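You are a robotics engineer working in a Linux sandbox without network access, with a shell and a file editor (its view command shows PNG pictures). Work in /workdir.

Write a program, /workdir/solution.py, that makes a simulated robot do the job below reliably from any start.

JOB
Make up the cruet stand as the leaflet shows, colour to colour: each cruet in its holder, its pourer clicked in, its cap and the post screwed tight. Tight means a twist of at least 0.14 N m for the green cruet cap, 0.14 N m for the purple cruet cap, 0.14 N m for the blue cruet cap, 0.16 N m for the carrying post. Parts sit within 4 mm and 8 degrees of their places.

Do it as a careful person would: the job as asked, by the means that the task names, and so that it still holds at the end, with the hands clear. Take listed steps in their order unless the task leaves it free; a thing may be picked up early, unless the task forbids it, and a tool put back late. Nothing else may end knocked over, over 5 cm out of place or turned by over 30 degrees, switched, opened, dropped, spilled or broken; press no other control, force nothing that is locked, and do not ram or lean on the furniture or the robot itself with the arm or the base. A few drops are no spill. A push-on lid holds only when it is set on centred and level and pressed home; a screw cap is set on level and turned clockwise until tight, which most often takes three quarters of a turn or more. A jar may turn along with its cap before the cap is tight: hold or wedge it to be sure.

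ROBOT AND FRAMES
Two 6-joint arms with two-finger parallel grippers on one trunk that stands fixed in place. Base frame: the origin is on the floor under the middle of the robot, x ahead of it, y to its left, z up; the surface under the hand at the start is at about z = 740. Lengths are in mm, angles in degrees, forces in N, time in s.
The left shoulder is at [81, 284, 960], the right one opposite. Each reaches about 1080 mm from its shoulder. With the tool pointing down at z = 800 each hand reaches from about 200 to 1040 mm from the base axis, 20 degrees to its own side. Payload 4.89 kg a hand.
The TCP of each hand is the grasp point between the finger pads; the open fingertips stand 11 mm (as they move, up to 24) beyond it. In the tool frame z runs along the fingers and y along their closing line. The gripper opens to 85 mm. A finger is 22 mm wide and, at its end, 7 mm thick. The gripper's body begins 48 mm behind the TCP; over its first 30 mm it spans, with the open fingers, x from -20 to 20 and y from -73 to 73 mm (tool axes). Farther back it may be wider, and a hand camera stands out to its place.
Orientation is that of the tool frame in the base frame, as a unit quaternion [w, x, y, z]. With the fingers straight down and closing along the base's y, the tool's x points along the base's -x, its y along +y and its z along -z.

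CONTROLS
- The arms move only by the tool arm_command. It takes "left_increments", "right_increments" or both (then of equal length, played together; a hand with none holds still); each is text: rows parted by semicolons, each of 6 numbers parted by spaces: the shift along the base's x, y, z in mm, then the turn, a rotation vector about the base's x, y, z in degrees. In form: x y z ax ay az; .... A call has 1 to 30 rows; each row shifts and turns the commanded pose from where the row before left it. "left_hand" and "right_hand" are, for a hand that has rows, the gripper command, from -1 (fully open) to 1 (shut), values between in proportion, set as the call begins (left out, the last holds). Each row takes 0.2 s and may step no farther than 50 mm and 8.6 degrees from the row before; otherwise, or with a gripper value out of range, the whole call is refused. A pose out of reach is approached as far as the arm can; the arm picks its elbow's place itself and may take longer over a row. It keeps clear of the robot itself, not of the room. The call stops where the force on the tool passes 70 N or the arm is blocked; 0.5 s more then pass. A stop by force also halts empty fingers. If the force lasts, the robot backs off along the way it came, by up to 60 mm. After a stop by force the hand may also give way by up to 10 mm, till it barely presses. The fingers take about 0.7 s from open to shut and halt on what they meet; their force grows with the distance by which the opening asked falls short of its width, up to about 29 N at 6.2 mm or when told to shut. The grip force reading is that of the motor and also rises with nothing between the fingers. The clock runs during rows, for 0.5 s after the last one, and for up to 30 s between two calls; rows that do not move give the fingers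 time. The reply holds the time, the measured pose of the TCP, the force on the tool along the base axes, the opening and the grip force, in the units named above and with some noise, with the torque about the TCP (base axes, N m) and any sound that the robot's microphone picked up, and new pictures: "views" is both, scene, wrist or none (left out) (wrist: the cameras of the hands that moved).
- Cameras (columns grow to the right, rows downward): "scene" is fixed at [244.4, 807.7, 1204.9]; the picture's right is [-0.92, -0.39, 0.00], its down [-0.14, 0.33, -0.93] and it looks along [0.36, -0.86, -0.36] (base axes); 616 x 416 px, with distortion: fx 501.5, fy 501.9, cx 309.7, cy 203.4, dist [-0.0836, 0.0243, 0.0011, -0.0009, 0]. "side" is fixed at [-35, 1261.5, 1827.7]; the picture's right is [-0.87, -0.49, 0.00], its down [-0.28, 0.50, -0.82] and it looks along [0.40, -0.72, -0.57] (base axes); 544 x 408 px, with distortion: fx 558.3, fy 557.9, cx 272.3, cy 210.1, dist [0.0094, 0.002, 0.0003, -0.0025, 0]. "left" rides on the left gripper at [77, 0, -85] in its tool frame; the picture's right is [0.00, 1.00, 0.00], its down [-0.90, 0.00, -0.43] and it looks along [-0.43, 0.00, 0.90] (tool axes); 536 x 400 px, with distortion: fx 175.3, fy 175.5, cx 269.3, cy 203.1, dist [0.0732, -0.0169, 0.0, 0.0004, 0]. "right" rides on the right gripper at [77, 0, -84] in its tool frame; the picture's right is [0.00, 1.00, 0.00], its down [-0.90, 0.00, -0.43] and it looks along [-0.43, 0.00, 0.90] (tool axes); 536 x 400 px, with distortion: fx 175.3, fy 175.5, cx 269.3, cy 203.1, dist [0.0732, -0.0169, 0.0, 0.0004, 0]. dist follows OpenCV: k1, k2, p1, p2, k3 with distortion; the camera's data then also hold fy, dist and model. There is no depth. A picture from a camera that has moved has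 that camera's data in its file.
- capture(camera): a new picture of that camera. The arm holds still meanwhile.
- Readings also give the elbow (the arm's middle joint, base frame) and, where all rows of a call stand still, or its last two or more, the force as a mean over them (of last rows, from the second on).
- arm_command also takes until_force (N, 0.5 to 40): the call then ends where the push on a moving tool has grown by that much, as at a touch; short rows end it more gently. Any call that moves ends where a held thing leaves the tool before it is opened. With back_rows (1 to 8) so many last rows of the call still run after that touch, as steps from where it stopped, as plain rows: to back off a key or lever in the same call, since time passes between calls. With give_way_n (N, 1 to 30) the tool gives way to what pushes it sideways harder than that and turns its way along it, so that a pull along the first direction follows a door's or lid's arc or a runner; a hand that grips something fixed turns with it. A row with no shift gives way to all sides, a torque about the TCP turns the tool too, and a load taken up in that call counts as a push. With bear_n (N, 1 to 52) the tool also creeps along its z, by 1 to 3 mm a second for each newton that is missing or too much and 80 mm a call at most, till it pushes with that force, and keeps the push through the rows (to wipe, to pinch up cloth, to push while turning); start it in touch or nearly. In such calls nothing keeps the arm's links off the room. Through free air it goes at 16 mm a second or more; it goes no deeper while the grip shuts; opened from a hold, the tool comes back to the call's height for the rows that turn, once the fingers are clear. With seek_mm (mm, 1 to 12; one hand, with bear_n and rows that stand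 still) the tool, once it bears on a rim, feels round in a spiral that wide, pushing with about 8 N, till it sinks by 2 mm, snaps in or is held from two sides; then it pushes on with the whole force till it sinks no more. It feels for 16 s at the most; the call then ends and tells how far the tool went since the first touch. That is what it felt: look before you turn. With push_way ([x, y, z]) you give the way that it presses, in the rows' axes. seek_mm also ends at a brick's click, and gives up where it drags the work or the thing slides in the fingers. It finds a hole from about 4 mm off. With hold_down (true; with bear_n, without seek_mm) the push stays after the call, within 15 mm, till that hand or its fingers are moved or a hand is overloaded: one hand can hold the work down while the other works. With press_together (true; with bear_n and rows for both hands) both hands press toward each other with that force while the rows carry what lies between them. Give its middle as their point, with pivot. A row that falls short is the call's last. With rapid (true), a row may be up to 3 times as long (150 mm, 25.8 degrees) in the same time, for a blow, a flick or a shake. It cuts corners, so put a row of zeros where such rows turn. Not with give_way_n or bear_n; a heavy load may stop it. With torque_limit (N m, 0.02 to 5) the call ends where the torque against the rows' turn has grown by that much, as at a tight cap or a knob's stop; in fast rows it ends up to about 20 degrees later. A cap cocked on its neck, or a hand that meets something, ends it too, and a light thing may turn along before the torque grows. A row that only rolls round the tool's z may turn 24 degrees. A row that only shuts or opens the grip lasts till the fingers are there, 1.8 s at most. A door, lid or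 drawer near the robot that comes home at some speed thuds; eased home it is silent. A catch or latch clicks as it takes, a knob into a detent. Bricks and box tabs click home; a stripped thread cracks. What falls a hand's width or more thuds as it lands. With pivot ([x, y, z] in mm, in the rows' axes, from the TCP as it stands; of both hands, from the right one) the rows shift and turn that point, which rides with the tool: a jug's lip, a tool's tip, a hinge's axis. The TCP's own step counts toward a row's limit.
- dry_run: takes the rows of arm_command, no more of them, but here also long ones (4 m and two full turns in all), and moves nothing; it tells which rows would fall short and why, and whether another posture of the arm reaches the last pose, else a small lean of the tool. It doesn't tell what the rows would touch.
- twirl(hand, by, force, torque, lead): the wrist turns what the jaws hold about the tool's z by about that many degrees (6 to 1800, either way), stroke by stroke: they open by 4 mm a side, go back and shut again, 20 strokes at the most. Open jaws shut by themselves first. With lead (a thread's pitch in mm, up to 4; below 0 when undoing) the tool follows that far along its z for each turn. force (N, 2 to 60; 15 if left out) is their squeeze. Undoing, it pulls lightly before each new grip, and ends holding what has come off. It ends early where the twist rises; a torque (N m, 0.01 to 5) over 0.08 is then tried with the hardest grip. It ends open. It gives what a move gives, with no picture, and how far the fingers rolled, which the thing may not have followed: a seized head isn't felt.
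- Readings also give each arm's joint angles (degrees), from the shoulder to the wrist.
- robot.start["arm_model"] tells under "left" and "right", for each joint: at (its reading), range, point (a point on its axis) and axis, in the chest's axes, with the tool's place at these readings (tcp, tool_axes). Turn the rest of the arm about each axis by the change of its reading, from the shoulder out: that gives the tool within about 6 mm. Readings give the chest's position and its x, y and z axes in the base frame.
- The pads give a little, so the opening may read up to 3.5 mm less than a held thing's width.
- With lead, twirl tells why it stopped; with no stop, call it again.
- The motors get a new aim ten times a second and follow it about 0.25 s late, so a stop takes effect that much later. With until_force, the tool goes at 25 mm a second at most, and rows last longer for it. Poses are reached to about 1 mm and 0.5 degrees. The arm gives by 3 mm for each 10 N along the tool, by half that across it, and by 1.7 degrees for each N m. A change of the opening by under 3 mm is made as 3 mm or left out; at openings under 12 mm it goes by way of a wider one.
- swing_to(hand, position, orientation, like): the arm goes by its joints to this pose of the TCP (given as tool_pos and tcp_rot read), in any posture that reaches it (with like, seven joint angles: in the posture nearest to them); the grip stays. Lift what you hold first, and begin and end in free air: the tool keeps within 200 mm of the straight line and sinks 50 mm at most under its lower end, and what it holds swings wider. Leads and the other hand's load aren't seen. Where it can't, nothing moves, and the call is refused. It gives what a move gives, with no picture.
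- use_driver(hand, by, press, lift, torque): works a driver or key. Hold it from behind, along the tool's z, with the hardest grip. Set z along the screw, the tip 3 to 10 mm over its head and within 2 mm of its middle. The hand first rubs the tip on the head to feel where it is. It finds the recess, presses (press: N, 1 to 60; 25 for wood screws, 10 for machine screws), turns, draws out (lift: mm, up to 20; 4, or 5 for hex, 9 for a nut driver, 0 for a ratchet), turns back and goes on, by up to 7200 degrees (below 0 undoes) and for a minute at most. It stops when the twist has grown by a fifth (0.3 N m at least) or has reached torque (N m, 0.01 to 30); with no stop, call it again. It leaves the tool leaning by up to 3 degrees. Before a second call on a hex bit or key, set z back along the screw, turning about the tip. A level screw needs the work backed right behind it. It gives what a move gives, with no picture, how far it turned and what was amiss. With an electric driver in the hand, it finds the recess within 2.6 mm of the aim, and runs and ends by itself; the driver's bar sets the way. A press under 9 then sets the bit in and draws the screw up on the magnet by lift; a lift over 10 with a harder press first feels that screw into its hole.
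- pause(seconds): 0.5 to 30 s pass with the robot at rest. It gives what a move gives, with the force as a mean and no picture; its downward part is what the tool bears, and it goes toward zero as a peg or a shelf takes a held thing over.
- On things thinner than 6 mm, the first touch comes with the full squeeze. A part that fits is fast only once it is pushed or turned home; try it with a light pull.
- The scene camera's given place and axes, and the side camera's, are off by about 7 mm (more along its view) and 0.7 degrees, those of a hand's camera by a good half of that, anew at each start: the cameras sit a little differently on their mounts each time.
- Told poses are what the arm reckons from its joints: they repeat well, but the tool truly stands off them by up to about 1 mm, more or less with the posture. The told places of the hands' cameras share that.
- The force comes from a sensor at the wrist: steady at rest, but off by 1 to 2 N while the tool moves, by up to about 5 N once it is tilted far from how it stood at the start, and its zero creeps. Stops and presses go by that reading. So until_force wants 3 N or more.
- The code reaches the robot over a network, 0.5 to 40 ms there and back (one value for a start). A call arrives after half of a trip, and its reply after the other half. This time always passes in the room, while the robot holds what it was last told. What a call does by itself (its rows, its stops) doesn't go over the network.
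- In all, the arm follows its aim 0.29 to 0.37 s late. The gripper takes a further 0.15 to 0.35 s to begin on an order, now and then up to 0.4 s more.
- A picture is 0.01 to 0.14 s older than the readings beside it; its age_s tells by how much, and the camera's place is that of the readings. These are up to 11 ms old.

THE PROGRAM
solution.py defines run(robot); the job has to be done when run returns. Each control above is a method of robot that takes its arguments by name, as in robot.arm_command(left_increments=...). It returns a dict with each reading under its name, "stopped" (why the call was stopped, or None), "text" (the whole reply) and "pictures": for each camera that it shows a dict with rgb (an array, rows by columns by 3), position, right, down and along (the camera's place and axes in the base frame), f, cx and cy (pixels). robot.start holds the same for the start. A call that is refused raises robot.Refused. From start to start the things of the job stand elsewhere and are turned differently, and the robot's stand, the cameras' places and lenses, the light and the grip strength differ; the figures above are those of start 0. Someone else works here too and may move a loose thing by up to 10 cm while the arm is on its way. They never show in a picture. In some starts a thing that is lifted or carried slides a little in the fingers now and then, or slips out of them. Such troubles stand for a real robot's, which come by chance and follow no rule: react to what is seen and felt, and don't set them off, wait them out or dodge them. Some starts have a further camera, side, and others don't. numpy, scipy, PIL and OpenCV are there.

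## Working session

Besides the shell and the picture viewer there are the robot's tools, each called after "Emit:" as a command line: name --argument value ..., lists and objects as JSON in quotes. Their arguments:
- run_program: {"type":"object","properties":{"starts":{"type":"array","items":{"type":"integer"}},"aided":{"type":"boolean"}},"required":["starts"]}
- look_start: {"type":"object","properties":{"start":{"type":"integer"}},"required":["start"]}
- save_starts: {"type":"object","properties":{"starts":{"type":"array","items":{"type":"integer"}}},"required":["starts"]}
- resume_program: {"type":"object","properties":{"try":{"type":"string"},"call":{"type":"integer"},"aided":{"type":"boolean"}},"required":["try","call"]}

Start 0 reads:
time_s: 0.0
left_tool_pos: [580.7, 366.2, 1138.9]
left_tcp_rot: [0.0, 0.0, 1.0, 0.0]
left_force: [0.0, 0.0, 0.0]
left_moment: [0.0, 0.0, 0.0]
left_gripper_width: 85.2
left_grip_force: 0.1
left_joint angles: [-8.9, 1.9, 0.0, 88.7, 90.6, 90.0, -8.9]
left_elbow: [74.9, 415.1, 1385.0]
right_tool_pos: [544.4, -134.2, 1136.8]
right_tcp_rot: [0.0, 0.001, 1.0, 0.0]
right_force: [0.0, 0.0, 0.0]
right_moment: [0.0, 0.0, 0.0]
right_gripper_width: 85.2
right_grip_force: 0.0
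right_joint angles: [16.7, 7.3, 0.0, 83.1, 90.5, 90.0, 16.8]
right_elbow: [110.1, -397.9, 1382.0]
chest position: [0.0, 0.2, 959.9]
chest axes: [[1.0, 0.0, 0.0], [0.0, 1.0, 0.0], [0.0, 0.0, 1.0]]
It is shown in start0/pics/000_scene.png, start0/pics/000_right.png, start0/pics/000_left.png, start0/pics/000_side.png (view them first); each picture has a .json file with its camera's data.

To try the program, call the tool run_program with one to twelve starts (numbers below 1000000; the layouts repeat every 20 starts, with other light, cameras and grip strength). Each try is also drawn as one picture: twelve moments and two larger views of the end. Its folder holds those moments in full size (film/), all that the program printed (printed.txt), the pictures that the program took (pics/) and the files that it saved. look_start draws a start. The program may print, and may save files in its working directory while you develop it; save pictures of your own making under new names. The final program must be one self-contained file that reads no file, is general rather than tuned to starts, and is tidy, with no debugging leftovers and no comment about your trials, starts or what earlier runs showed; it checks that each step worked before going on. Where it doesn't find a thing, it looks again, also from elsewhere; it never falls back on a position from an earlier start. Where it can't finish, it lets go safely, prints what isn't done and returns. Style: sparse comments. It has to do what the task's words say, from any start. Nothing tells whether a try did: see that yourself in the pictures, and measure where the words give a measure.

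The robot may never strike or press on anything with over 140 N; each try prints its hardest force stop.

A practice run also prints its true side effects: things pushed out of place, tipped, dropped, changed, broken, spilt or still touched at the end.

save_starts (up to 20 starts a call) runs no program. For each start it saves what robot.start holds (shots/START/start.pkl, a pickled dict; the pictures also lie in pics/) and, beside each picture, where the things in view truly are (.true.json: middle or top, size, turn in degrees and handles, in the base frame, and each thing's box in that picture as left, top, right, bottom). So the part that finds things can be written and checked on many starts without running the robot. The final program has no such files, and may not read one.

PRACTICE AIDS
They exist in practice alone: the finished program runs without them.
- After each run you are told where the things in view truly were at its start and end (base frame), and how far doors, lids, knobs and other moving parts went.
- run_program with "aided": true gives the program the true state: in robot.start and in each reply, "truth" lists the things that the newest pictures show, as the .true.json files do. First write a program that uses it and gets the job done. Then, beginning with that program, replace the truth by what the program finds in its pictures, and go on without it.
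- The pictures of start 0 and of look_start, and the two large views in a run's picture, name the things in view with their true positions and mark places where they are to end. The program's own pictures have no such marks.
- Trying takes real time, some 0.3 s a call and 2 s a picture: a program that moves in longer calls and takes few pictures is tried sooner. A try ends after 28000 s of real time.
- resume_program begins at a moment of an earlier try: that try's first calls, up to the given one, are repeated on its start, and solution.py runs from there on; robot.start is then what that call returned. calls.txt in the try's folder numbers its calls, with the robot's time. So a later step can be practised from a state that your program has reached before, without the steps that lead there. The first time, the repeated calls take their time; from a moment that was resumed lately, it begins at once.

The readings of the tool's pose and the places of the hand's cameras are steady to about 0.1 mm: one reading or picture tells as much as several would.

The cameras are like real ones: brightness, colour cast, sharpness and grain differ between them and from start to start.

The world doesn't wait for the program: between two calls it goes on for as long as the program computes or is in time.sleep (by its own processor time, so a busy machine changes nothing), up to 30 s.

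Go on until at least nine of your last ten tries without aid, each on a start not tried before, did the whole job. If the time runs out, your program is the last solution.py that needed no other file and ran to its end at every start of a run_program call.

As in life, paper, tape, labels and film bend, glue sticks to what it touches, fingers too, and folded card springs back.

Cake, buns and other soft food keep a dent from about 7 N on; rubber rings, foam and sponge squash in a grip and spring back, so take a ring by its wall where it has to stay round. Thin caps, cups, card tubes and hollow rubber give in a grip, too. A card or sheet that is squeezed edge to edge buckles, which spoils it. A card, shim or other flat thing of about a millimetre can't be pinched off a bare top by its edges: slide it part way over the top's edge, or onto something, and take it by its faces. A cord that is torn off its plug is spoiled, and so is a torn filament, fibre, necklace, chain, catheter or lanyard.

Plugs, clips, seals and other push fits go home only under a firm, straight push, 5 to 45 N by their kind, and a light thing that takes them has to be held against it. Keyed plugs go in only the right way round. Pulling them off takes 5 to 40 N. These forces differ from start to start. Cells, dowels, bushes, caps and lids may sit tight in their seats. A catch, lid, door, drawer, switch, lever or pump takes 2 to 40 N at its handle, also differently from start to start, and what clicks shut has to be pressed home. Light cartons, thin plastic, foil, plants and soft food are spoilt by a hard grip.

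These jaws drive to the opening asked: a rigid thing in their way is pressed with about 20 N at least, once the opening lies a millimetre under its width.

```bash
cd /workdir; ls -laR . | head -50; cat start0/pics/*.json; nproc; free -g; python3 -c "import cv2, scipy, numpy; print(cv2.__version__, scipy.__version__, numpy.__version__)"
```

```text
.:
total 16
drwxr-xr-x  4 agent agent 4096 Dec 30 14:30 .
drwxr-xr-x 22 root  root  4096 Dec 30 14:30 ..
drwxr-xr-x  2 agent agent 4096 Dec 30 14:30 pics
drwxr-xr-x  3 agent agent 4096 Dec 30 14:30 start0

./pics:
total 8
drwxr-xr-x 2 agent agent 4096 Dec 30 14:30 .
drwxr-xr-x 4 agent agent 4096 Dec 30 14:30 ..

./start0:
total 12
drwxr-xr-x 3 agent agent 4096 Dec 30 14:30 .
drwxr-xr-x 4 agent agent 4096 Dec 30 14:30 ..
drwxr-xr-x 2 agent agent 4096 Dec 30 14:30 pics

./start0/pics:
total 1380
drwxr-xr-x 2 agent agent   4096 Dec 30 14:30 .
drwxr-xr-x 3 agent agent   4096 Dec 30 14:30 ..
-rw-r--r-- 1 agent agent    270 Jan  1  1970 000_left.json
-rw-r--r-- 1 agent agent 286893 Jan  1  1970 000_left.png
-rw-r--r-- 1 agent agent    270 Jan  1  1970 000_right.json
-rw-r--r-- 1 agent agent 340329 Jan  1  1970 000_right.png
-rw-r--r-- 1 agent agent    274 Jan  1  1970 000_scene.json
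-rw-r--r-- 1 agent agent 414614 Jan  1  1970 000_scene.png
-rw-r--r-- 1 agent agent    273 Jan  1  1970 000_side.json
-rw-r--r-- 1 agent agent 332599 Jan  1  1970 000_side.png
{"position": [504.4, 366.5, 1222.9], "right": [0.0013, 1.0, -0.0008], "down": [0.9027, -0.0008, 0.4303], "along": [0.4303, -0.0014, -0.9027], "f": 175.3, "cx": 269.3, "cy": 203.1, "fy": 175.5, "dist": [0.0732, -0.0169, 0.0, 0.0004, 0], "model": "radial", "age_s": 0.041}{"position": [468.1, -133.7, 1220.4], "right": [0.0024, 1.0, -0.0002], "down": [0.9025, -0.002, 0.4307], "along": [0.4307, -0.0011, -0.9025], "f": 175.3, "cx": 269.3, "cy": 203.1, "fy": 175.5, "dist": [0.0732, -0.0169, 0.0, 0.0004, 0], "model": "radial", "age_s": 0.024}{"position": [244.4, 807.7, 1204.9], "right": [-0.9206, -0.3906, 0.0], "down": [-0.1404, 0.331, -0.9331], "along": [0.3644, -0.859, -0.3595], "f": 501.5, "cx": 309.7, "cy": 203.4, "fy": 501.9, "dist": [-0.0836, 0.0243, 0.0011, -0.0009, 0], "model": "radial", "age_s": 0.108}{"position": [-35.0, 1261.5, 1827.7], "right": [-0.874, -0.4859, 0.0], "down": [-0.2753, 0.4952, -0.824], "along": [0.4004, -0.7202, -0.5666], "f": 558.3, "cx": 272.3, "cy": 210.1, "fy": 557.9, "dist": [0.0094, 0.002, 0.0003, -0.0025, 0], "model": "radial", "age_s": 0.074}2
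               total        used        free      shared  buff/cache   available
Mem:               3           0           3           0           0           3
Swap:              0           0           0
4.12.0 1.16.1 2.3.5
```

View /workdir/start0/pics/000_scene.png

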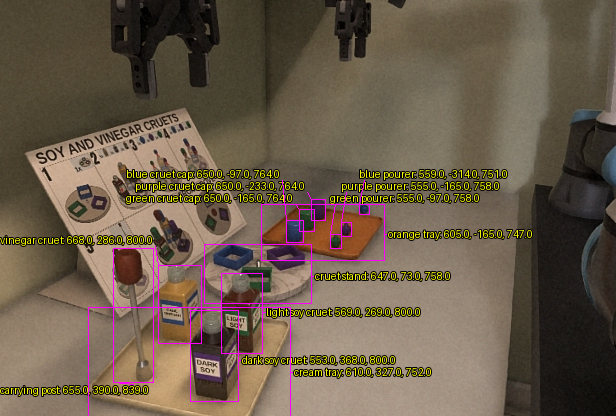

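View /workdir/start0/pics/000_right.png

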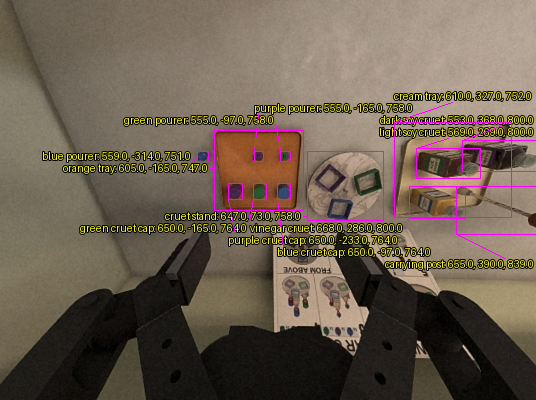

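View /workdir/start0/pics/000_left.png

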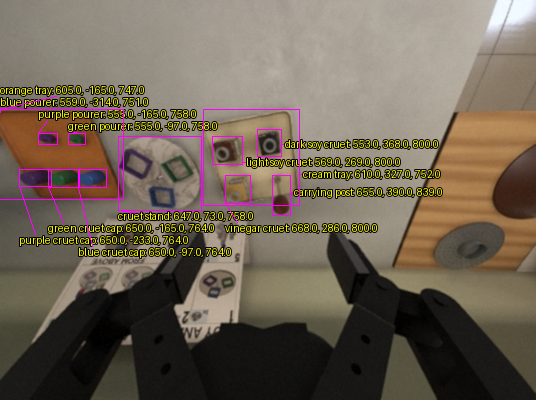

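View /workdir/start0/pics/000_side.png

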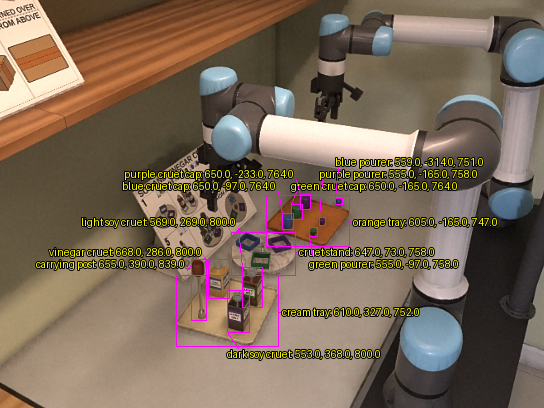

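Emit:
save_starts --starts '[0,1,2,3,4,5,6,7,8,9,10,11,12,13,14,15,16,17,18,19]'

```text
shots/0: start.pkl, pics/000_scene.true.json, pics/000_right.true.json, pics/000_left.true.json, pics/000_side.true.json
shots/1: start.pkl, pics/000_scene.true.json, pics/000_right.true.json, pics/000_left.true.json, pics/000_side.true.json
shots/2: start.pkl, pics/000_scene.true.json, pics/000_right.true.json, pics/000_left.true.json, pics/000_side.true.json
shots/3: start.pkl, pics/000_scene.true.json, pics/000_right.true.json, pics/000_left.true.json, pics/000_side.true.json
shots/4: start.pkl, pics/000_scene.true.json, pics/000_right.true.json, pics/000_left.true.json, pics/000_side.true.json
shots/5: start.pkl, pics/000_scene.true.json, pics/000_right.true.json, pics/000_left.true.json, pics/000_side.true.json
shots/6: start.pkl, pics/000_scene.true.json, pics/000_right.true.json, pics/000_left.true.json, pics/000_side.true.json
shots/7: start.pkl, pics/000_scene.true.json, pics/000_right.true.json, pics/000_left.true.json, pics/000_side.true.json
shots/8: start.pkl, pics/000_scene.true.json, pics/000_right.true.json, pics/000_left.true.json, pics/000_side.true.json
shots/9: start.pkl, pics/000_scene.true.json, pics/000_right.true.json, pics/000_left.true.json, pics/000_side.true.json
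shots/10: start.pkl, pics/000_scene.true.json, pics/000_right.true.json, pics/000_left.true.json, pics/000_side.true.json
shots/11: start.pkl, pics/000_scene.true.json, pics/000_right.true.json, pics/000_left.true.json, pics/000_side.true.json
shots/12: start.pkl, pics/000_scene.true.json, pics/000_right.true.json, pics/000_left.true.json, pics/000_side.true.json
shots/13: start.pkl, pics/000_scene.true.json, pics/000_right.true.json, pics/000_left.true.json, pics/000_side.true.json
shots/14: start.pkl, pics/000_scene.true.json, pics/000_right.true.json, pics/000_left.true.json, pics/000_side.true.json
shots/15: start.pkl, pics/000_scene.true.json, pics/000_right.true.json, pics/000_left.true.json, pics/000_side.true.json
shots/16: start.pkl, pics/000_scene.true.json, pics/000_right.true.json, pics/000_left.true.json, pics/000_side.true.json
shots/17: start.pkl, pics/000_scene.true.json, pics/000_right.true.json, pics/000_left.true.json, pics/000_side.true.json
shots/18: start.pkl, pics/000_scene.true.json, pics/000_right.true.json, pics/000_left.true.json, pics/000_side.true.json
shots/19: start.pkl, pics/000_scene.true.json, pics/000_right.true.json, pics/000_left.true.json, pics/000_side.true.json
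```

```bash
cd /workdir; ls shots/0/pics; python3 -c "
import json,pickle
for t in json.load(open('shots/0/pics/000_scene.true.json')): print(t)
s=pickle.load(open('shots/0/start.pkl','rb'))
for k,v in s.items():
    if k!='pictures': print(k,':',v)
for k,v in s['pictures'].items(): print(k,{a:(b if a!='rgb' else b.shape) for a,b in v.items()})
"; cat shots/0/pics/000_scene.true.json
```

```text
000_left.json
000_left.png
000_left.true.json
000_right.json
000_right.png
000_right.true.json
000_scene.json
000_scene.png
000_scene.true.json
000_side.json
000_side.png
000_side.true.json
time_s
things
stopped : None
text : time_s: 0.0
left_tool_pos: [580.7, 366.2, 1138.9]
left_tcp_rot: [0.0, 0.0, 1.0, 0.0]
left_force: [0.0, 0.0, 0.0]
left_moment: [0.0, 0.0, 0.0]
left_gripper_width: 85.2
left_grip_force: 0.1
left_joint angles: [-8.9, 1.9, 0.0, 88.7, 90.6, 90.0, -8.9]
left_elbow: [74.9, 415.1, 1385.0]
right_tool_pos: [544.4, -134.2, 1136.8]
right_tcp_rot: [0.0, 0.001, 1.0, 0.0]
right_force: [0.0, 0.0, 0.0]
right_moment: [0.0, 0.0, 0.0]
right_gripper_width: 85.2
right_grip_force: 0.0
right_joint angles: [16.7, 7.3, 0.0, 83.1, 90.5, 90.0, 16.8]
right_elbow: [110.1, -397.9, 1382.0]
chest position: [0.0, 0.2, 959.9]
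chest axes: [[1.0, 0.0, 0.0], [0.0, 1.0, 0.0], [0.0, 0.0, 1.0]]
time_s : 0.0
left_tool_pos : [580.7, 366.2, 1138.9]
left_tcp_rot : [0.0, 0.0, 1.0, 0.0]
left_force : [0.0, 0.0, 0.0]
left_moment : [0.0, 0.0, 0.0]
left_gripper_width : 85.2
left_grip_force : 0.1
left_joint angles : [-8.9, 1.9, 0.0, 88.7, 90.6, 90.0, -8.9]
left_elbow : [74.9, 415.1, 1385.0]
right_tool_pos : [544.4, -134.2, 1136.8]
right_tcp_rot : [0.0, 0.001, 1.0, 0.0]
right_force : [0.0, 0.0, 0.0]
right_moment : [0.0, 0.0, 0.0]
right_gripper_width : 85.2
right_grip_force : 0.0
right_joint angles : [16.7, 7.3, 0.0, 83.1, 90.5, 90.0, 16.8]
right_elbow : [110.1, -397.9, 1382.0]
chest position : [0.0, 0.2, 959.9]
chest axes : [[1.0, 0.0, 0.0], [0.0, 1.0, 0.0], [0.0, 0.0, 1.0]]
arm_model : {'left': {'at': [-8.94, 1.89, 0.0, 88.66, 90.55, 90.0, -8.94], 'range': [[-170.0, 170.0], [-95.0, 112.0], [0.0, 0.0], [2.0, 164.0], [-66.0, 273.0], [-170.0, 170.0], [-175.0, 175.0]], 'point': [[60.0, 420.0, 0.0], [81.5, 283.7, 0.0], [81.5, 283.7, 0.0], [75.0, 415.3, 424.8], [462.2, 476.2, 421.0], [481.9, 350.8, 421.0], [580.7, 366.3, 320.9]], 'axis': [[0.0, 0.0, -1.0], [-0.1555, 0.9878, 0.0], [0.0, 0.0, 0.0], [-0.1555, 0.9878, 0.0], [0.1555, -0.9878, 0.0], [0.9878, 0.1555, -0.0001], [0.0001, 0.0, 1.0]], 'slides': [False, False, False, False, False, False, False], 'tcp': [580.7, 366.3, 178.9], 'tool_axes': [[-1.0, -0.0001, 0.0001], [-0.0001, 1.0, 0.0], [-0.0001, 0.0, -1.0]]}, 'right': {'at': [16.74, 7.32, 0.0, 83.1, 90.46, 89.97, 16.8], 'range': [[-170.0, 170.0], [-95.0, 112.0], [0.0, 0.0], [2.0, 164.0], [-66.0, 273.0], [-170.0, 170.0], [-175.0, 175.0]], 'point': [[60.0, -420.0, 0.0], [20.3, -287.9, 0.0], [20.3, -287.9, 0.0], [109.8, -397.7, 421.5], [485.2, -284.8, 418.7], [448.6, -163.2, 418.7], [544.4, -134.3, 318.7]], 'axis':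 [[0.0, 0.0, 1.0], [-0.288, 0.9576, 0.0], [0.0, 0.0, 0.0], [-0.288, 0.9576, 0.0], [0.288, -0.9576, 0.0], [-0.9576, -0.288, -0.0006], [0.0005, 0.0007, -1.0]], 'slides': [False, False, False, False, False, False, False], 'tcp': [544.5, -134.2, 176.7], 'tool_axes': [[-1.0, 0.001, -0.0005], [0.001, 1.0, 0.0007], [0.0005, 0.0007, -1.0]]}}
scene {'position': array([ 244.4,  807.7, 1204.9]), 'right': array([-0.9206, -0.3906,  0.    ]), 'down': array([-0.1404,  0.331 , -0.9331]), 'along': array([ 0.3644, -0.859 , -0.3595]), 'f': 501.5, 'cx': 309.7, 'cy': 203.4, 'fy': 501.9, 'dist': array([-0.0836,  0.0243,  0.0011, -0.0009,  0.    ]), 'model': 'radial', 'age_s': 0.108, 'rgb': (416, 616, 3)}
right {'position': array([ 468.1, -133.7, 1220.4]), 'right': array([ 2.4e-03,  1.0e+00, -2.0e-04]), 'down': array([ 0.9025, -0.002 ,  0.4307]), 'along': array([ 0.4307, -0.0011, -0.9025]), 'f': 175.3, 'cx': 269.3, 'cy': 203.1, 'fy': 175.5, 'dist': array([ 0.0732, -0.0169,  0.    ,  0.0004,  0.    ]), 'model': 'radial', 'age_s': 0.024, 'rgb': (400, 536, 3)}
left {'position': array([ 504.4,  366.5, 1222.9]), 'right': array([ 1.3e-03,  1.0e+00, -8.0e-04]), 'down': array([ 9.027e-01, -8.000e-04,  4.303e-01]), 'along': array([ 0.4303, -0.0014, -0.9027]), 'f': 175.3, 'cx': 269.3, 'cy': 203.1, 'fy': 175.5, 'dist': array([ 0.0732, -0.0169,  0.    ,  0.0004,  0.    ]), 'model': 'radial', 'age_s': 0.041, 'rgb': (400, 536, 3)}
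side {'position': array([ -35. , 1261.5, 1827.7]), 'right': array([-0.874 , -0.4859,  0.    ]), 'down': array([-0.2753,  0.4952, -0.824 ]), 'along': array([ 0.4004, -0.7202, -0.5666]), 'f': 558.3, 'cx': 272.3, 'cy': 210.1, 'fy': 557.9, 'dist': array([ 0.0094,  0.002 ,  0.0003, -0.0025,  0.    ]), 'model': 'radial', 'age_s': 0.074, 'rgb': (408, 544, 3)}
{"time_s": 0.0, "things": [{"name": "cruet stand", "centre": [647.0, 73.0, 758.0], "size": [200.0, 200.0, 36.0], "yaw": -96.0, "tilt": 0, "foot_top_z": [740.0, 776.0], "box": [204, 244, 311, 303]}, {"name": "light soy cruet", "centre": [569.0, 269.0, 800.0], "size": [45.0, 45.0, 113.0], "yaw": -81.0, "tilt": 0, "foot_top_z": [744.0, 857.0], "box": [221, 273, 262, 353]}, {"name": "dark soy cruet", "centre": [553.0, 368.0, 800.0], "size": [45.0, 45.0, 113.0], "yaw": -81.0, "tilt": 0, "foot_top_z": [744.0, 857.0], "box": [190, 310, 238, 401]}, {"name": "vinegar cruet", "centre": [668.0, 286.0, 800.0], "size": [45.0, 45.0, 113.0], "yaw": -81.0, "tilt": 0, "foot_top_z": [744.0, 857.0], "box": [158, 265, 201, 343]}, {"name": "green pourer", "centre": [555.0, -97.0, 758.0], "size": [23.0, 23.0, 29.0], "yaw": 90.0, "tilt": 0, "foot_top_z": [744.0, 773.0], "box": [330, 234, 341, 248]}, {"name": "green cruet cap", "centre": [650.0, -165.0, 764.0], "size": [34.0, 34.0, 40.0], "yaw": 90.0, "tilt": 0, "foot_top_z": [744.0, 784.0], "box": [299, 209, 314, 231]}, {"name": "purple pourer", "centre": [555.0, -165.0, 758.0], "size": [23.0, 23.0, 29.0], "yaw": 90.0, "tilt": 0, "foot_top_z": [744.0, 773.0], "box": [341, 222, 351, 236]}, {"name": "purple cruet cap", "centre": [650.0, -233.0, 764.0], "size": [34.0, 34.0, 40.0], "yaw": 90.0, "tilt": 0, "foot_top_z": [744.0, 784.0], "box": [311, 199, 325, 220]}, {"name": "blue pourer", "centre": [559.0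, -314.0, 751.0], "size": [23.0, 23.0, 29.0], "yaw": 126.0, "tilt": 90, "foot_top_z": [740.0, 763.0], "box": [359, 204, 369, 214]}, {"name": "blue cruet cap", "centre": [650.0, -97.0, 764.0], "size": [34.0, 34.0, 40.0], "yaw": 90.0, "tilt": 0, "foot_top_z": [744.0, 784.0], "box": [286, 220, 303, 242]}, {"name": "carrying post", "centre": [655.0, 390.0, 839.0], "size": [32.0, 32.0, 190.0], "yaw": 99.0, "tilt": 0, "foot_top_z": [744.0, 934.0], "box": [113, 248, 153, 382]}, {"name": "cream tray", "centre": [610.0, 327.0, 752.0], "size": [220.0, 220.0, 24.0], "yaw": -81.0, "tilt": 0, "foot_top_z": [740.0, 764.0], "box": [88, 307, 290, 424]}, {"name": "orange tray", "centre": [605.0, -165.0, 747.0], "size": [220.0, 220.0, 14.0], "yaw": -90.0, "tilt": 0, "foot_top_z": [740.0, 754.0], "box": [261, 204, 384, 260]}]}
```

View /workdir/shots/0/pics/000_scene.png

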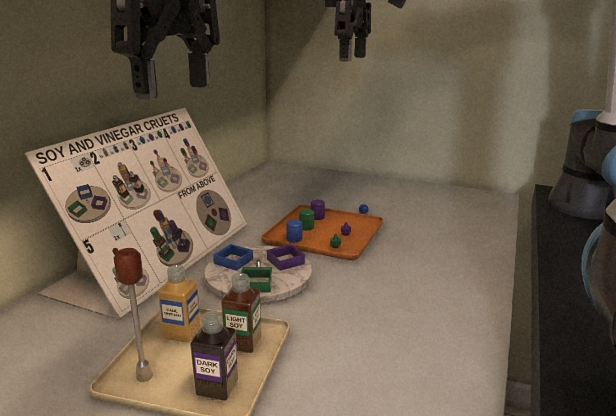

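```bash
cd /workdir; cat > show_truth.py <<'E'
import json,pickle,glob,sys
for s in map(int,sys.argv[1:]):
    th={}
    for f in glob.glob(f'shots/{s}/pics/*.true.json'):
        for t in json.load(open(f))['things']: th[t['name']]=t
    st=pickle.load(open(f'shots/{s}/start.pkl','rb'))
    print('== start',s,st['left_tool_pos'],st['right_tool_pos'],st['chest position'],list(st['pictures']), st['pictures']['scene']['position'])
    for n in sorted(th):
        t=th[n]; print('  ',n,[int(x) for x in t['centre']],[int(x) for x in t['size']],int(t['yaw']),t['tilt'],t['foot_top_z'][0], {k:v for k,v in t.items() if k not in('name','centre','size','yaw','tilt','foot_top_z','box')} or '')
E
python3 show_truth.py 1 2 3 4 5 6 7 8 9 10 11 12 13 14 15 16 17 18 19
mkdir -p v; python3 -c "
import cv2,numpy as np
for k in range(4):
    ims=[cv2.resize(cv2.imread(f'shots/{s}/pics/000_scene.png'),(616,416)) for s in range(k*6,min(20,k*6+6))]
    for i,im in enumerate(ims): cv2.putText(im,str(k*6+i),(5,25),0,1,(0,255,255),2)
    while len(ims)<6: ims.append(ims[0]*0)
    cv2.imwrite(f'v/sc{k}.png',np.vstack([np.hstack(ims[:3]),np.hstack(ims[3:])]))
"
```

```text
== start 1 [677.3, 258.1, 1041.2] [684.7, -355.1, 1052.6] [0.1, -0.2, 960.1] ['scene', 'right', 'left', 'side'] [ 375.1  804.1 1101.5]
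   blue cruet cap [700, -197, 764] [34, 34, 40] 90 0 744.0 
   blue pourer [563, -286, 755] [23, 23, 29] -70 90 742.0 
   carrying post [738, 299, 839] [32, 32, 190] 72 0 744.0 
   cream tray [669, 263, 752] [220, 220, 24] -108 0 740.0 
   cruet stand [619, -10, 758] [200, 200, 36] -90 0 740.0 
   dark soy cruet [636, 326, 800] [45, 45, 113] -108 0 744.0 
   green cruet cap [700, -265, 764] [34, 34, 40] 90 0 744.0 
   green pourer [605, -197, 758] [23, 23, 29] 90 0 744.0 
   leaflet [930, -15, 873] [420, 193, 265] -90 0 740.0 
   light soy cruet [606, 230, 800] [45, 45, 113] -108 0 744.0 
   orange tray [655, -265, 747] [220, 220, 14] -90 0 740.0 
   purple cruet cap [700, -333, 764] [34, 34, 40] 90 0 744.0 
   purple pourer [605, -265, 758] [23, 23, 29] 90 0 744.0 
   vinegar cruet [701, 200, 800] [45, 45, 113] -108 0 744.0 
== start 2 [581.6, 170.5, 1044.3] [562.7, -384.6, 1081.5] [0.0, 0.0, 960.1] ['scene', 'right', 'left', 'side'] [ 322.8  717.  1076.9]
   blue cruet cap [705, -237, 764] [34, 34, 40] 94 0 744.0 
   blue pourer [578, -347, 755] [23, 23, 29] -56 90 744.0 
   carrying post [710, 240, 839] [32, 32, 190] 90 0 744.0 
   cream tray [655, 185, 752] [220, 220, 24] -90 0 740.0 
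   cruet stand [606, -52, 758] [200, 200, 36] 84 0 740.0 
   dark soy cruet [605, 235, 800] [45, 45, 113] -90 0 744.0 
   green cruet cap [709, -305, 764] [34, 34, 40] 94 0 744.0 
   green pourer [610, -243, 758] [23, 23, 29] 94 0 744.0 
   leaflet [899, -68, 873] [420, 193, 265] -91 0 740.0 
   light soy cruet [605, 135, 800] [45, 45, 113] -90 0 744.0 
   orange tray [664, -307, 747] [220, 220, 14] -86 0 740.0 
   purple cruet cap [714, -372, 764] [34, 34, 40] 94 0 744.0 
   purple pourer [615, -311, 758] [23, 23, 29] 94 0 744.0 
   vinegar cruet [705, 135, 800] [45, 45, 113] -90 0 744.0 
== start 3 [531.7, 177.3, 1135.3] [552.3, -305.7, 1151.3] [0.1, 0.1, 960.0] ['scene', 'right', 'left', 'side'] [ 335.   728.2 1282.6]
   blue cruet cap [654, -193, 764] [34, 34, 40] 87 0 744.0 
   blue pourer [541, -349, 755] [23, 23, 29] -30 90 744.0 
   carrying post [657, 298, 839] [32, 32, 190] 93 0 744.0 
   cream tray [605, 241, 752] [220, 220, 24] -87 0 740.0 
   cruet stand [602, -11, 758] [200, 200, 36] -99 0 740.0 
   dark soy cruet [553, 288, 800] [45, 45, 113] -87 0 744.0 
   green cruet cap [650, -261, 764] [34, 34, 40] 87 0 744.0 
   green pourer [559, -188, 758] [23, 23, 29] 87 0 744.0 
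   light soy cruet [557, 188, 800] [45, 45, 113] -87 0 744.0 
   orange tray [605, -259, 747] [220, 220, 14] -93 0 740.0 
   purple cruet cap [647, -329, 764] [34, 34, 40] 87 0 744.0 
   purple pourer [555, -256, 758] [23, 23, 29] 87 0 744.0 
   vinegar cruet [657, 193, 800] [45, 45, 113] -87 0 744.0 
== start 4 [505.5, 242.4, 1129.3] [513.9, -223.5, 1056.0] [-0.1, 0.1, 960.0] ['scene', 'right', 'left', 'side'] [ 351.7  806.7 1121.5]
   blue cruet cap [812, -192, 764] [34, 34, 40] 88 0 744.0 
   blue pourer [501, -296, 751] [23, 23, 29] 158 90 740.0 
   carrying post [828, 288, 839] [32, 32, 190] 89 0 744.0 
   cruet stand [783, -14, 758] [200, 200, 36] -101 0 740.0 
   dark soy cruet [723, 286, 800] [45, 45, 113] -91 0 744.0 
   green cruet cap [810, -260, 764] [34, 34, 40] 88 0 744.0 
   green pourer [717, -189, 758] [23, 23, 29] 88 0 744.0 
   light soy cruet [720, 186, 800] [45, 45, 113] -91 0 744.0 
   orange tray [765, -259, 747] [220, 220, 14] -92 0 740.0 
   purple cruet cap [808, -328, 764] [34, 34, 40] 88 0 744.0 
   purple pourer [715, -257, 758] [23, 23, 29] 88 0 744.0 
   vinegar cruet [820, 184, 800] [45, 45, 113] -91 0 744.0 
== start 5 [666.1, 225.0, 1050.5] [640.1, -364.7, 1095.7] [-0.0, -0.0, 960.2] ['scene', 'right', 'left', 'side'] [ 279.3  713.3 1086.7]
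   blue cruet cap [800, -197, 764] [34, 34, 40] 90 0 744.0 
   blue pourer [697, -342, 755] [23, 23, 29] 119 90 744.0 
   carrying post [848, 306, 839] [32, 32, 190] 85 0 744.0 
   cream tray [788, 256, 752] [220, 220, 24] -95 0 740.0 
   cruet stand [732, -33, 758] [200, 200, 36] -91 0 740.0 
   dark soy cruet [743, 311, 800] [45, 45, 113] -95 0 744.0 
   green cruet cap [800, -265, 764] [34, 34, 40] 90 0 744.0 
   green pourer [705, -197, 758] [23, 23, 29] 90 0 744.0 
   light soy cruet [734, 211, 800] [45, 45, 113] -95 0 744.0 
   orange tray [755, -265, 747] [220, 220, 14] -90 0 740.0 
   purple cruet cap [800, -333, 764] [34, 34, 40] 90 0 744.0 
   purple pourer [705, -265, 758] [23, 23, 29] 90 0 744.0 
   vinegar cruet [833, 202, 800] [45, 45, 113] -95 0 744.0 
== start 6 [529.7, 184.1, 1144.5] [607.2, -265.5, 1072.9] [-0.0, -0.0, 959.8] ['scene', 'right', 'left', 'side'] [ 308.7  835.3 1094.5]
   blue cruet cap [669, -149, 764] [34, 34, 40] 93 0 744.0 
   blue pourer [548, -304, 755] [23, 23, 29] 52 90 744.0 
   carrying post [664, 350, 839] [32, 32, 190] 86 0 744.0 
   cream tray [605, 300, 752] [220, 220, 24] -94 0 740.0 
   cruet stand [651, 19, 758] [200, 200, 36] -91 0 740.0 
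   dark soy cruet [559, 354, 800] [45, 45, 113] -94 0 744.0 
   green cruet cap [672, -217, 764] [34, 34, 40] 93 0 744.0 
   green pourer [574, -153, 758] [23, 23, 29] 93 0 744.0 
   light soy cruet [551, 254, 800] [45, 45, 113] -94 0 744.0 
   orange tray [627, -219, 747] [220, 220, 14] -87 0 740.0 
   purple cruet cap [676, -285, 764] [34, 34, 40] 93 0 744.0 
   purple pourer [577, -221, 758] [23, 23, 29] 93 0 744.0 
   vinegar cruet [651, 246, 800] [45, 45, 113] -94 0 744.0 
== start 7 [552.6, 90.2, 1126.5] [511.9, -338.5, 1128.9] [0.0, -0.0, 960.1] ['scene', 'right', 'left', 'side'] [ 135.2  988.8 1444.3]
   blue cruet cap [666, -240, 764] [34, 34, 40] 85 0 744.0 
   blue pourer [465, -434, 751] [23, 23, 29] -23 90 740.0 
   carrying post [660, 249, 839] [32, 32, 190] 91 0 744.0 
   cream tray [606, 193, 752] [220, 220, 24] -89 0 740.0 
   cruet stand [599, -62, 758] [200, 200, 36] -89 0 740.0 
   dark soy cruet [555, 243, 800] [45, 45, 113] -89 0 744.0 
   green cruet cap [660, -308, 764] [34, 34, 40] 85 0 744.0 
   green pourer [571, -233, 758] [23, 23, 29] 85 0 744.0 
   light soy cruet [557, 143, 800] [45, 45, 113] -89 0 744.0 
   orange tray [616, -304, 747] [220, 220, 14] -95 0 740.0 
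   purple cruet cap [655, -376, 764] [34, 34, 40] 85 0 744.0 
   purple pourer [566, -300, 758] [23, 23, 29] 85 0 744.0 
   vinegar cruet [657, 144, 800] [45, 45, 113] -89 0 744.0 
== start 8 [537.9, 159.7, 1074.1] [589.2, -282.6, 1100.6] [0.0, -0.0, 960.1] ['scene', 'right', 'left', 'side'] [ 285.4  682.9 1066.6]
   blue cruet cap [750, -247, 764] [34, 34, 40] 90 0 744.0 
   blue pourer [668, -447, 751] [23, 23, 29] -23 90 740.0 
   carrying post [776, 245, 839] [32, 32, 190] 85 0 744.0 
   cream tray [717, 194, 752] [220, 220, 24] -95 0 740.0 
   cruet stand [741, -61, 758] [200, 200, 36] -102 0 740.0 
   dark soy cruet [671, 248, 800] [45, 45, 113] -95 0 744.0 
   green cruet cap [750, -315, 764] [34, 34, 40] 90 0 744.0 
   green pourer [655, -247, 758] [23, 23, 29] 90 0 744.0 
   light soy cruet [663, 148, 800] [45, 45, 113] -95 0 744.0 
   orange tray [705, -315, 747] [220, 220, 14] -90 0 740.0 
   purple cruet cap [750, -383, 764] [34, 34, 40] 90 0 744.0 
   purple pourer [655, -315, 758] [23, 23, 29] 90 0 744.0 
   vinegar cruet [763, 140, 800] [45, 45, 113] -95 0 744.0 
== start 9 [472.1, 47.6, 1135.5] [512.5, -375.2, 1069.4] [0.1, 0.0, 960.1] ['scene', 'right', 'left', 'side'] [ 237.3  603.1 1126.7]
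   blue cruet cap [750, -297, 764] [34, 34, 40] 90 0 744.0 
   blue pourer [620, -447, 755] [23, 23, 29] 126 90 744.0 
   carrying post [777, 182, 839] [32, 32, 190] 90 0 744.0 
   cruet stand [642, -114, 758] [200, 200, 36] -4 0 740.0 
   dark soy cruet [672, 177, 800] [45, 45, 113] -90 0 744.0 
   green cruet cap [750, -365, 764] [34, 34, 40] 90 0 744.0 
   green pourer [655, -297, 758] [23, 23, 29] 90 0 744.0 
   light soy cruet [672, 77, 800] [45, 45, 113] -90 0 744.0 
   orange tray [705, -365, 747] [220, 220, 14] -90 0 740.0 
   purple cruet cap [750, -433, 764] [34, 34, 40] 90 0 744.0 
   purple pourer [655, -365, 758] [23, 23, 29] 90 0 744.0 
   vinegar cruet [772, 77, 800] [45, 45, 113] -90 0 744.0 
== start 10 [548.9, 113.9, 1104.1] [632.1, -412.0, 1047.8] [-0.2, 0.1, 960.0] ['scene', 'right', 'left', 'side'] [  94.9 -662.6 1209.8]
   blue cruet cap [763, -249, 764] [34, 34, 40] 87 0 744.0 
   blue pourer [657, -392, 755] [23, 23, 29] -170 90 744.0 
   carrying post [760, 240, 839] [32, 32, 190] 90 0 744.0 
   cream tray [705, 185, 752] [220, 220, 24] -90 0 740.0 
   cruet stand [702, -57, 758] [200, 200, 36] -98 0 740.0 
   dark soy cruet [655, 235, 800] [45, 45, 113] -90 0 744.0 
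   green cruet cap [759, -316, 764] [34, 34, 40] 87 0 744.0 
   green pourer [668, -243, 758] [23, 23, 29] 87 0 744.0 
   light soy cruet [655, 135, 800] [45, 45, 113] -90 0 744.0 
   orange tray [714, -314, 747] [220, 220, 14] -93 0 740.0 
   purple cruet cap [755, -384, 764] [34, 34, 40] 87 0 744.0 
   purple pourer [664, -311, 758] [23, 23, 29] 87 0 744.0 
   vinegar cruet [755, 135, 800] [45, 45, 113] -90 0 744.0 
== start 11 [549.5, 110.7, 1076.6] [481.9, -286.1, 1125.6] [0.0, -0.1, 960.1] ['scene', 'right', 'left', 'side'] [ 406.5  734.  1205.2]
   blue cruet cap [700, -247, 764] [34, 34, 40] 90 0 744.0 
   blue pourer [500, -362, 751] [23, 23, 29] -47 90 740.0 
   carrying post [720, 239, 839] [32, 32, 190] 89 0 744.0 
   cream tray [664, 185, 752] [220, 220, 24] -91 0 740.0 
   cruet stand [679, -79, 758] [200, 200, 36] -88 0 740.0 
   dark soy cruet [615, 236, 800] [45, 45, 113] -91 0 744.0 
   green cruet cap [700, -315, 764] [34, 34, 40] 90 0 744.0 
   green pourer [605, -247, 758] [23, 23, 29] 90 0 744.0 
   light soy cruet [614, 136, 800] [45, 45, 113] -91 0 744.0 
   orange tray [655, -315, 747] [220, 220, 14] -90 0 740.0 
   purple cruet cap [700, -383, 764] [34, 34, 40] 90 0 744.0 
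   purple pourer [605, -315, 758] [23, 23, 29] 90 0 744.0 
   vinegar cruet [714, 134, 800] [45, 45, 113] -91 0 744.0 
== start 12 [537.1, 160.9, 1118.3] [496.3, -260.8, 1078.4] [0.0, 0.1, 960.1] ['scene', 'right', 'left', 'side'] [ 252.5  773.3 1161.7]
   blue cruet cap [664, -221, 764] [34, 34, 40] 80 0 744.0 
   blue pourer [466, -378, 751] [23, 23, 29] -84 90 738.0 
   carrying post [656, 296, 839] [32, 32, 190] 91 0 744.0 
   cream tray [603, 240, 752] [220, 220, 24] -89 0 740.0 
   cruet stand [631, -10, 758] [200, 200, 36] -95 0 740.0 
   dark soy cruet [551, 289, 800] [45, 45, 113] -89 0 744.0 
   green cruet cap [652, -288, 764] [34, 34, 40] 80 0 744.0 
   green pourer [570, -205, 758] [23, 23, 29] 80 0 744.0 
   leaflet [860, 44, 873] [420, 193, 265] -90 0 740.0 
   light soy cruet [554, 189, 800] [45, 45, 113] -89 0 744.0 
   orange tray [608, -280, 747] [220, 220, 14] -100 0 740.0 
   purple cruet cap [640, -355, 764] [34, 34, 40] 80 0 744.0 
   purple pourer [558, -272, 758] [23, 23, 29] 80 0 744.0 
   vinegar cruet [654, 191, 800] [45, 45, 113] -89 0 744.0 
== start 13 [547.2, 122.1, 1066.9] [579.5, -362.7, 1088.5] [0.0, -0.0, 960.0] ['scene', 'right', 'left', 'side'] [ 216.   644.2 1049.3]
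   blue cruet cap [800, -247, 764] [34, 34, 40] 90 0 744.0 
   blue pourer [627, -320, 751] [23, 23, 29] 155 90 735.0 
   carrying post [828, 238, 839] [32, 32, 190] 83 0 744.0 
   cream tray [767, 190, 752] [220, 220, 24] -97 0 740.0 
   cruet stand [741, -54, 758] [200, 200, 36] -88 0 740.0 
   dark soy cruet [723, 246, 800] [45, 45, 113] -97 0 744.0 
   green cruet cap [800, -315, 764] [34, 34, 40] 90 0 744.0 
   green pourer [705, -247, 758] [23, 23, 29] 90 0 744.0 
   light soy cruet [711, 146, 800] [45, 45, 113] -97 0 744.0 
   orange tray [755, -315, 747] [220, 220, 14] -90 0 740.0 
   purple cruet cap [800, -383, 764] [34, 34, 40] 90 0 744.0 
   purple pourer [705, -315, 758] [23, 23, 29] 90 0 744.0 
   vinegar cruet [810, 134, 800] [45, 45, 113] -97 0 744.0 
== start 14 [603.6, 242.2, 1087.2] [530.9, -271.8, 1099.6] [0.0, -0.1, 959.9] ['scene', 'right', 'left', 'side'] [ 131.5  672.3 1166.8]
   blue cruet cap [800, -147, 764] [34, 34, 40] 90 0 744.0 
   blue pourer [604, -263, 751] [23, 23, 29] 36 90 740.0 
   carrying post [815, 336, 839] [32, 32, 190] 89 0 744.0 
   cream tray [759, 282, 752] [220, 220, 24] -91 0 740.0 
   cruet stand [705, 36, 758] [200, 200, 36] 11 0 740.0 
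   dark soy cruet [710, 333, 800] [45, 45, 113] -91 0 744.0 
   green cruet cap [800, -215, 764] [34, 34, 40] 90 0 744.0 
   green pourer [705, -147, 758] [23, 23, 29] 90 0 744.0 
   light soy cruet [707, 233, 800] [45, 45, 113] -91 0 744.0 
   orange tray [755, -215, 747] [220, 220, 14] -90 0 740.0 
   purple cruet cap [800, -283, 764] [34, 34, 40] 90 0 744.0 
   purple pourer [705, -215, 758] [23, 23, 29] 90 0 744.0 
   vinegar cruet [807, 231, 800] [45, 45, 113] -91 0 744.0 
== start 15 [615.6, 278.8, 1109.0] [521.6, -283.3, 1072.0] [0.2, 0.2, 960.1] ['scene', 'right', 'left', 'side'] [ 201.  1110.9 1164.5]
   blue cruet cap [660, -206, 764] [34, 34, 40] 82 0 744.0 
   blue pourer [527, -316, 755] [23, 23, 29] 55 90 744.0 
   carrying post [674, 302, 839] [32, 32, 190] 88 0 744.0 
   cream tray [617, 249, 752] [220, 220, 24] -92 0 740.0 
   cruet stand [581, 2, 758] [200, 200, 36] -90 0 740.0 
   dark soy cruet [569, 301, 800] [45, 45, 113] -92 0 744.0 
   green cruet cap [651, -274, 764] [34, 34, 40] 82 0 744.0 
   green pourer [566, -193, 758] [23, 23, 29] 82 0 744.0 
   leaflet [845, 32, 873] [420, 193, 265] -90 0 740.0 
   light soy cruet [565, 201, 800] [45, 45, 113] -92 0 744.0 
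   orange tray [606, -268, 747] [220, 220, 14] -98 0 740.0 
   purple cruet cap [641, -341, 764] [34, 34, 40] 82 0 744.0 
   purple pourer [556, -261, 758] [23, 23, 29] 82 0 744.0 
   vinegar cruet [665, 197, 800] [45, 45, 113] -92 0 744.0 
== start 16 [539.1, 153.6, 1077.1] [553.6, -299.5, 1084.2] [-0.0, 0.1, 960.0] ['scene', 'right', 'left', 'side'] [  -9.6 -611.8 1135.7]
   blue cruet cap [818, -206, 764] [34, 34, 40] 95 0 744.0 
   blue pourer [564, -313, 751] [23, 23, 29] -92 90 740.0 
   carrying post [810, 290, 839] [32, 32, 190] 90 0 744.0 
   cream tray [755, 235, 752] [220, 220, 24] -90 0 740.0 
   cruet stand [689, -13, 758] [200, 200, 36] 77 0 740.0 
   dark soy cruet [705, 285, 800] [45, 45, 113] -90 0 744.0 
   green cruet cap [825, -273, 764] [34, 34, 40] 95 0 744.0 
   green pourer [724, -215, 758] [23, 23, 29] 95 0 744.0 
   light soy cruet [705, 185, 800] [45, 45, 113] -90 0 744.0 
   orange tray [780, -278, 747] [220, 220, 14] -85 0 740.0 
   purple cruet cap [831, -341, 764] [34, 34, 40] 95 0 744.0 
   purple pourer [730, -282, 758] [23, 23, 29] 95 0 744.0 
   vinegar cruet [805, 185, 800] [45, 45, 113] -90 0 744.0 
== start 17 [599.6, 190.1, 1054.1] [525.4, -195.3, 1096.2] [-0.1, 0.1, 960.1] ['scene', 'right', 'left', 'side'] [ -11.9  586.8 1149.3]
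   blue cruet cap [697, -144, 764] [34, 34, 40] 90 0 744.0 
   blue pourer [619, -358, 751] [23, 23, 29] -91 90 740.0 
   carrying post [705, 353, 839] [32, 32, 190] 94 0 744.0 
   cream tray [654, 295, 752] [220, 220, 24] -86 0 740.0 
   cruet stand [676, 26, 758] [200, 200, 36] -88 0 740.0 
   dark soy cruet [601, 341, 800] [45, 45, 113] -86 0 744.0 
   green cruet cap [697, -212, 764] [34, 34, 40] 90 0 744.0 
   green pourer [602, -144, 758] [23, 23, 29] 90 0 744.0 
   leaflet [917, 38, 873] [420, 193, 265] -90 0 740.0 
   light soy cruet [607, 241, 800] [45, 45, 113] -86 0 744.0 
   orange tray [652, -212, 747] [220, 220, 14] -90 0 740.0 
   purple cruet cap [697, -280, 764] [34, 34, 40] 90 0 744.0 
   purple pourer [602, -212, 758] [23, 23, 29] 90 0 744.0 
   vinegar cruet [707, 248, 800] [45, 45, 113] -86 0 744.0 
== start 18 [589.4, 241.6, 1084.8] [526.9, -190.3, 1116.1] [0.2, 0.1, 960.0] ['scene', 'right', 'left', 'side'] [  51.6  756.6 1160.4]
   blue cruet cap [649, -145, 764] [34, 34, 40] 91 0 744.0 
   blue pourer [456, -276, 751] [23, 23, 29] 169 90 740.0 
   carrying post [670, 356, 839] [32, 32, 190] 85 0 744.0 
   cream tray [611, 306, 752] [220, 220, 24] -95 0 740.0 
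   cruet stand [638, 48, 758] [200, 200, 36] -85 0 740.0 
   dark soy cruet [565, 360, 800] [45, 45, 113] -95 0 744.0 
   green cruet cap [651, -213, 764] [34, 34, 40] 91 0 744.0 
   green pourer [554, -147, 758] [23, 23, 29] 91 0 744.0 
   leaflet [875, 72, 873] [420, 193, 265] -92 0 740.0 
   light soy cruet [557, 260, 800] [45, 45, 113] -95 0 744.0 
   orange tray [606, -214, 747] [220, 220, 14] -89 0 740.0 
   purple cruet cap [652, -281, 764] [34, 34, 40] 91 0 744.0 
   purple pourer [556, -215, 758] [23, 23, 29] 91 0 744.0 
   vinegar cruet [657, 252, 800] [45, 45, 113] -95 0 744.0 
== start 19 [544.3, 134.3, 1151.2] [622.8, -334.4, 1133.4] [0.1, -0.1, 959.9] ['scene', 'right', 'left', 'side'] [ 117.1  640.  1289.9]
   blue cruet cap [700, -247, 764] [34, 34, 40] 90 0 744.0 
   blue pourer [477, -362, 751] [23, 23, 29] 95 90 740.0 
   carrying post [727, 250, 839] [32, 32, 190] 80 0 744.0 
   cream tray [663, 205, 752] [220, 220, 24] -100 0 740.0 
   cruet stand [632, -66, 758] [200, 200, 36] 16 0 740.0 
   dark soy cruet [623, 263, 800] [45, 45, 113] -100 0 744.0 
   green cruet cap [700, -315, 764] [34, 34, 40] 90 0 744.0 
   green pourer [605, -247, 758] [23, 23, 29] 90 0 744.0 
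   light soy cruet [606, 165, 800] [45, 45, 113] -100 0 744.0 
   orange tray [655, -315, 747] [220, 220, 14] -90 0 740.0 
   purple cruet cap [700, -383, 764] [34, 34, 40] 90 0 744.0 
   purple pourer [605, -315, 758] [23, 23, 29] 90 0 744.0 
   vinegar cruet [704, 147, 800] [45, 45, 113] -100 0 744.0 
```

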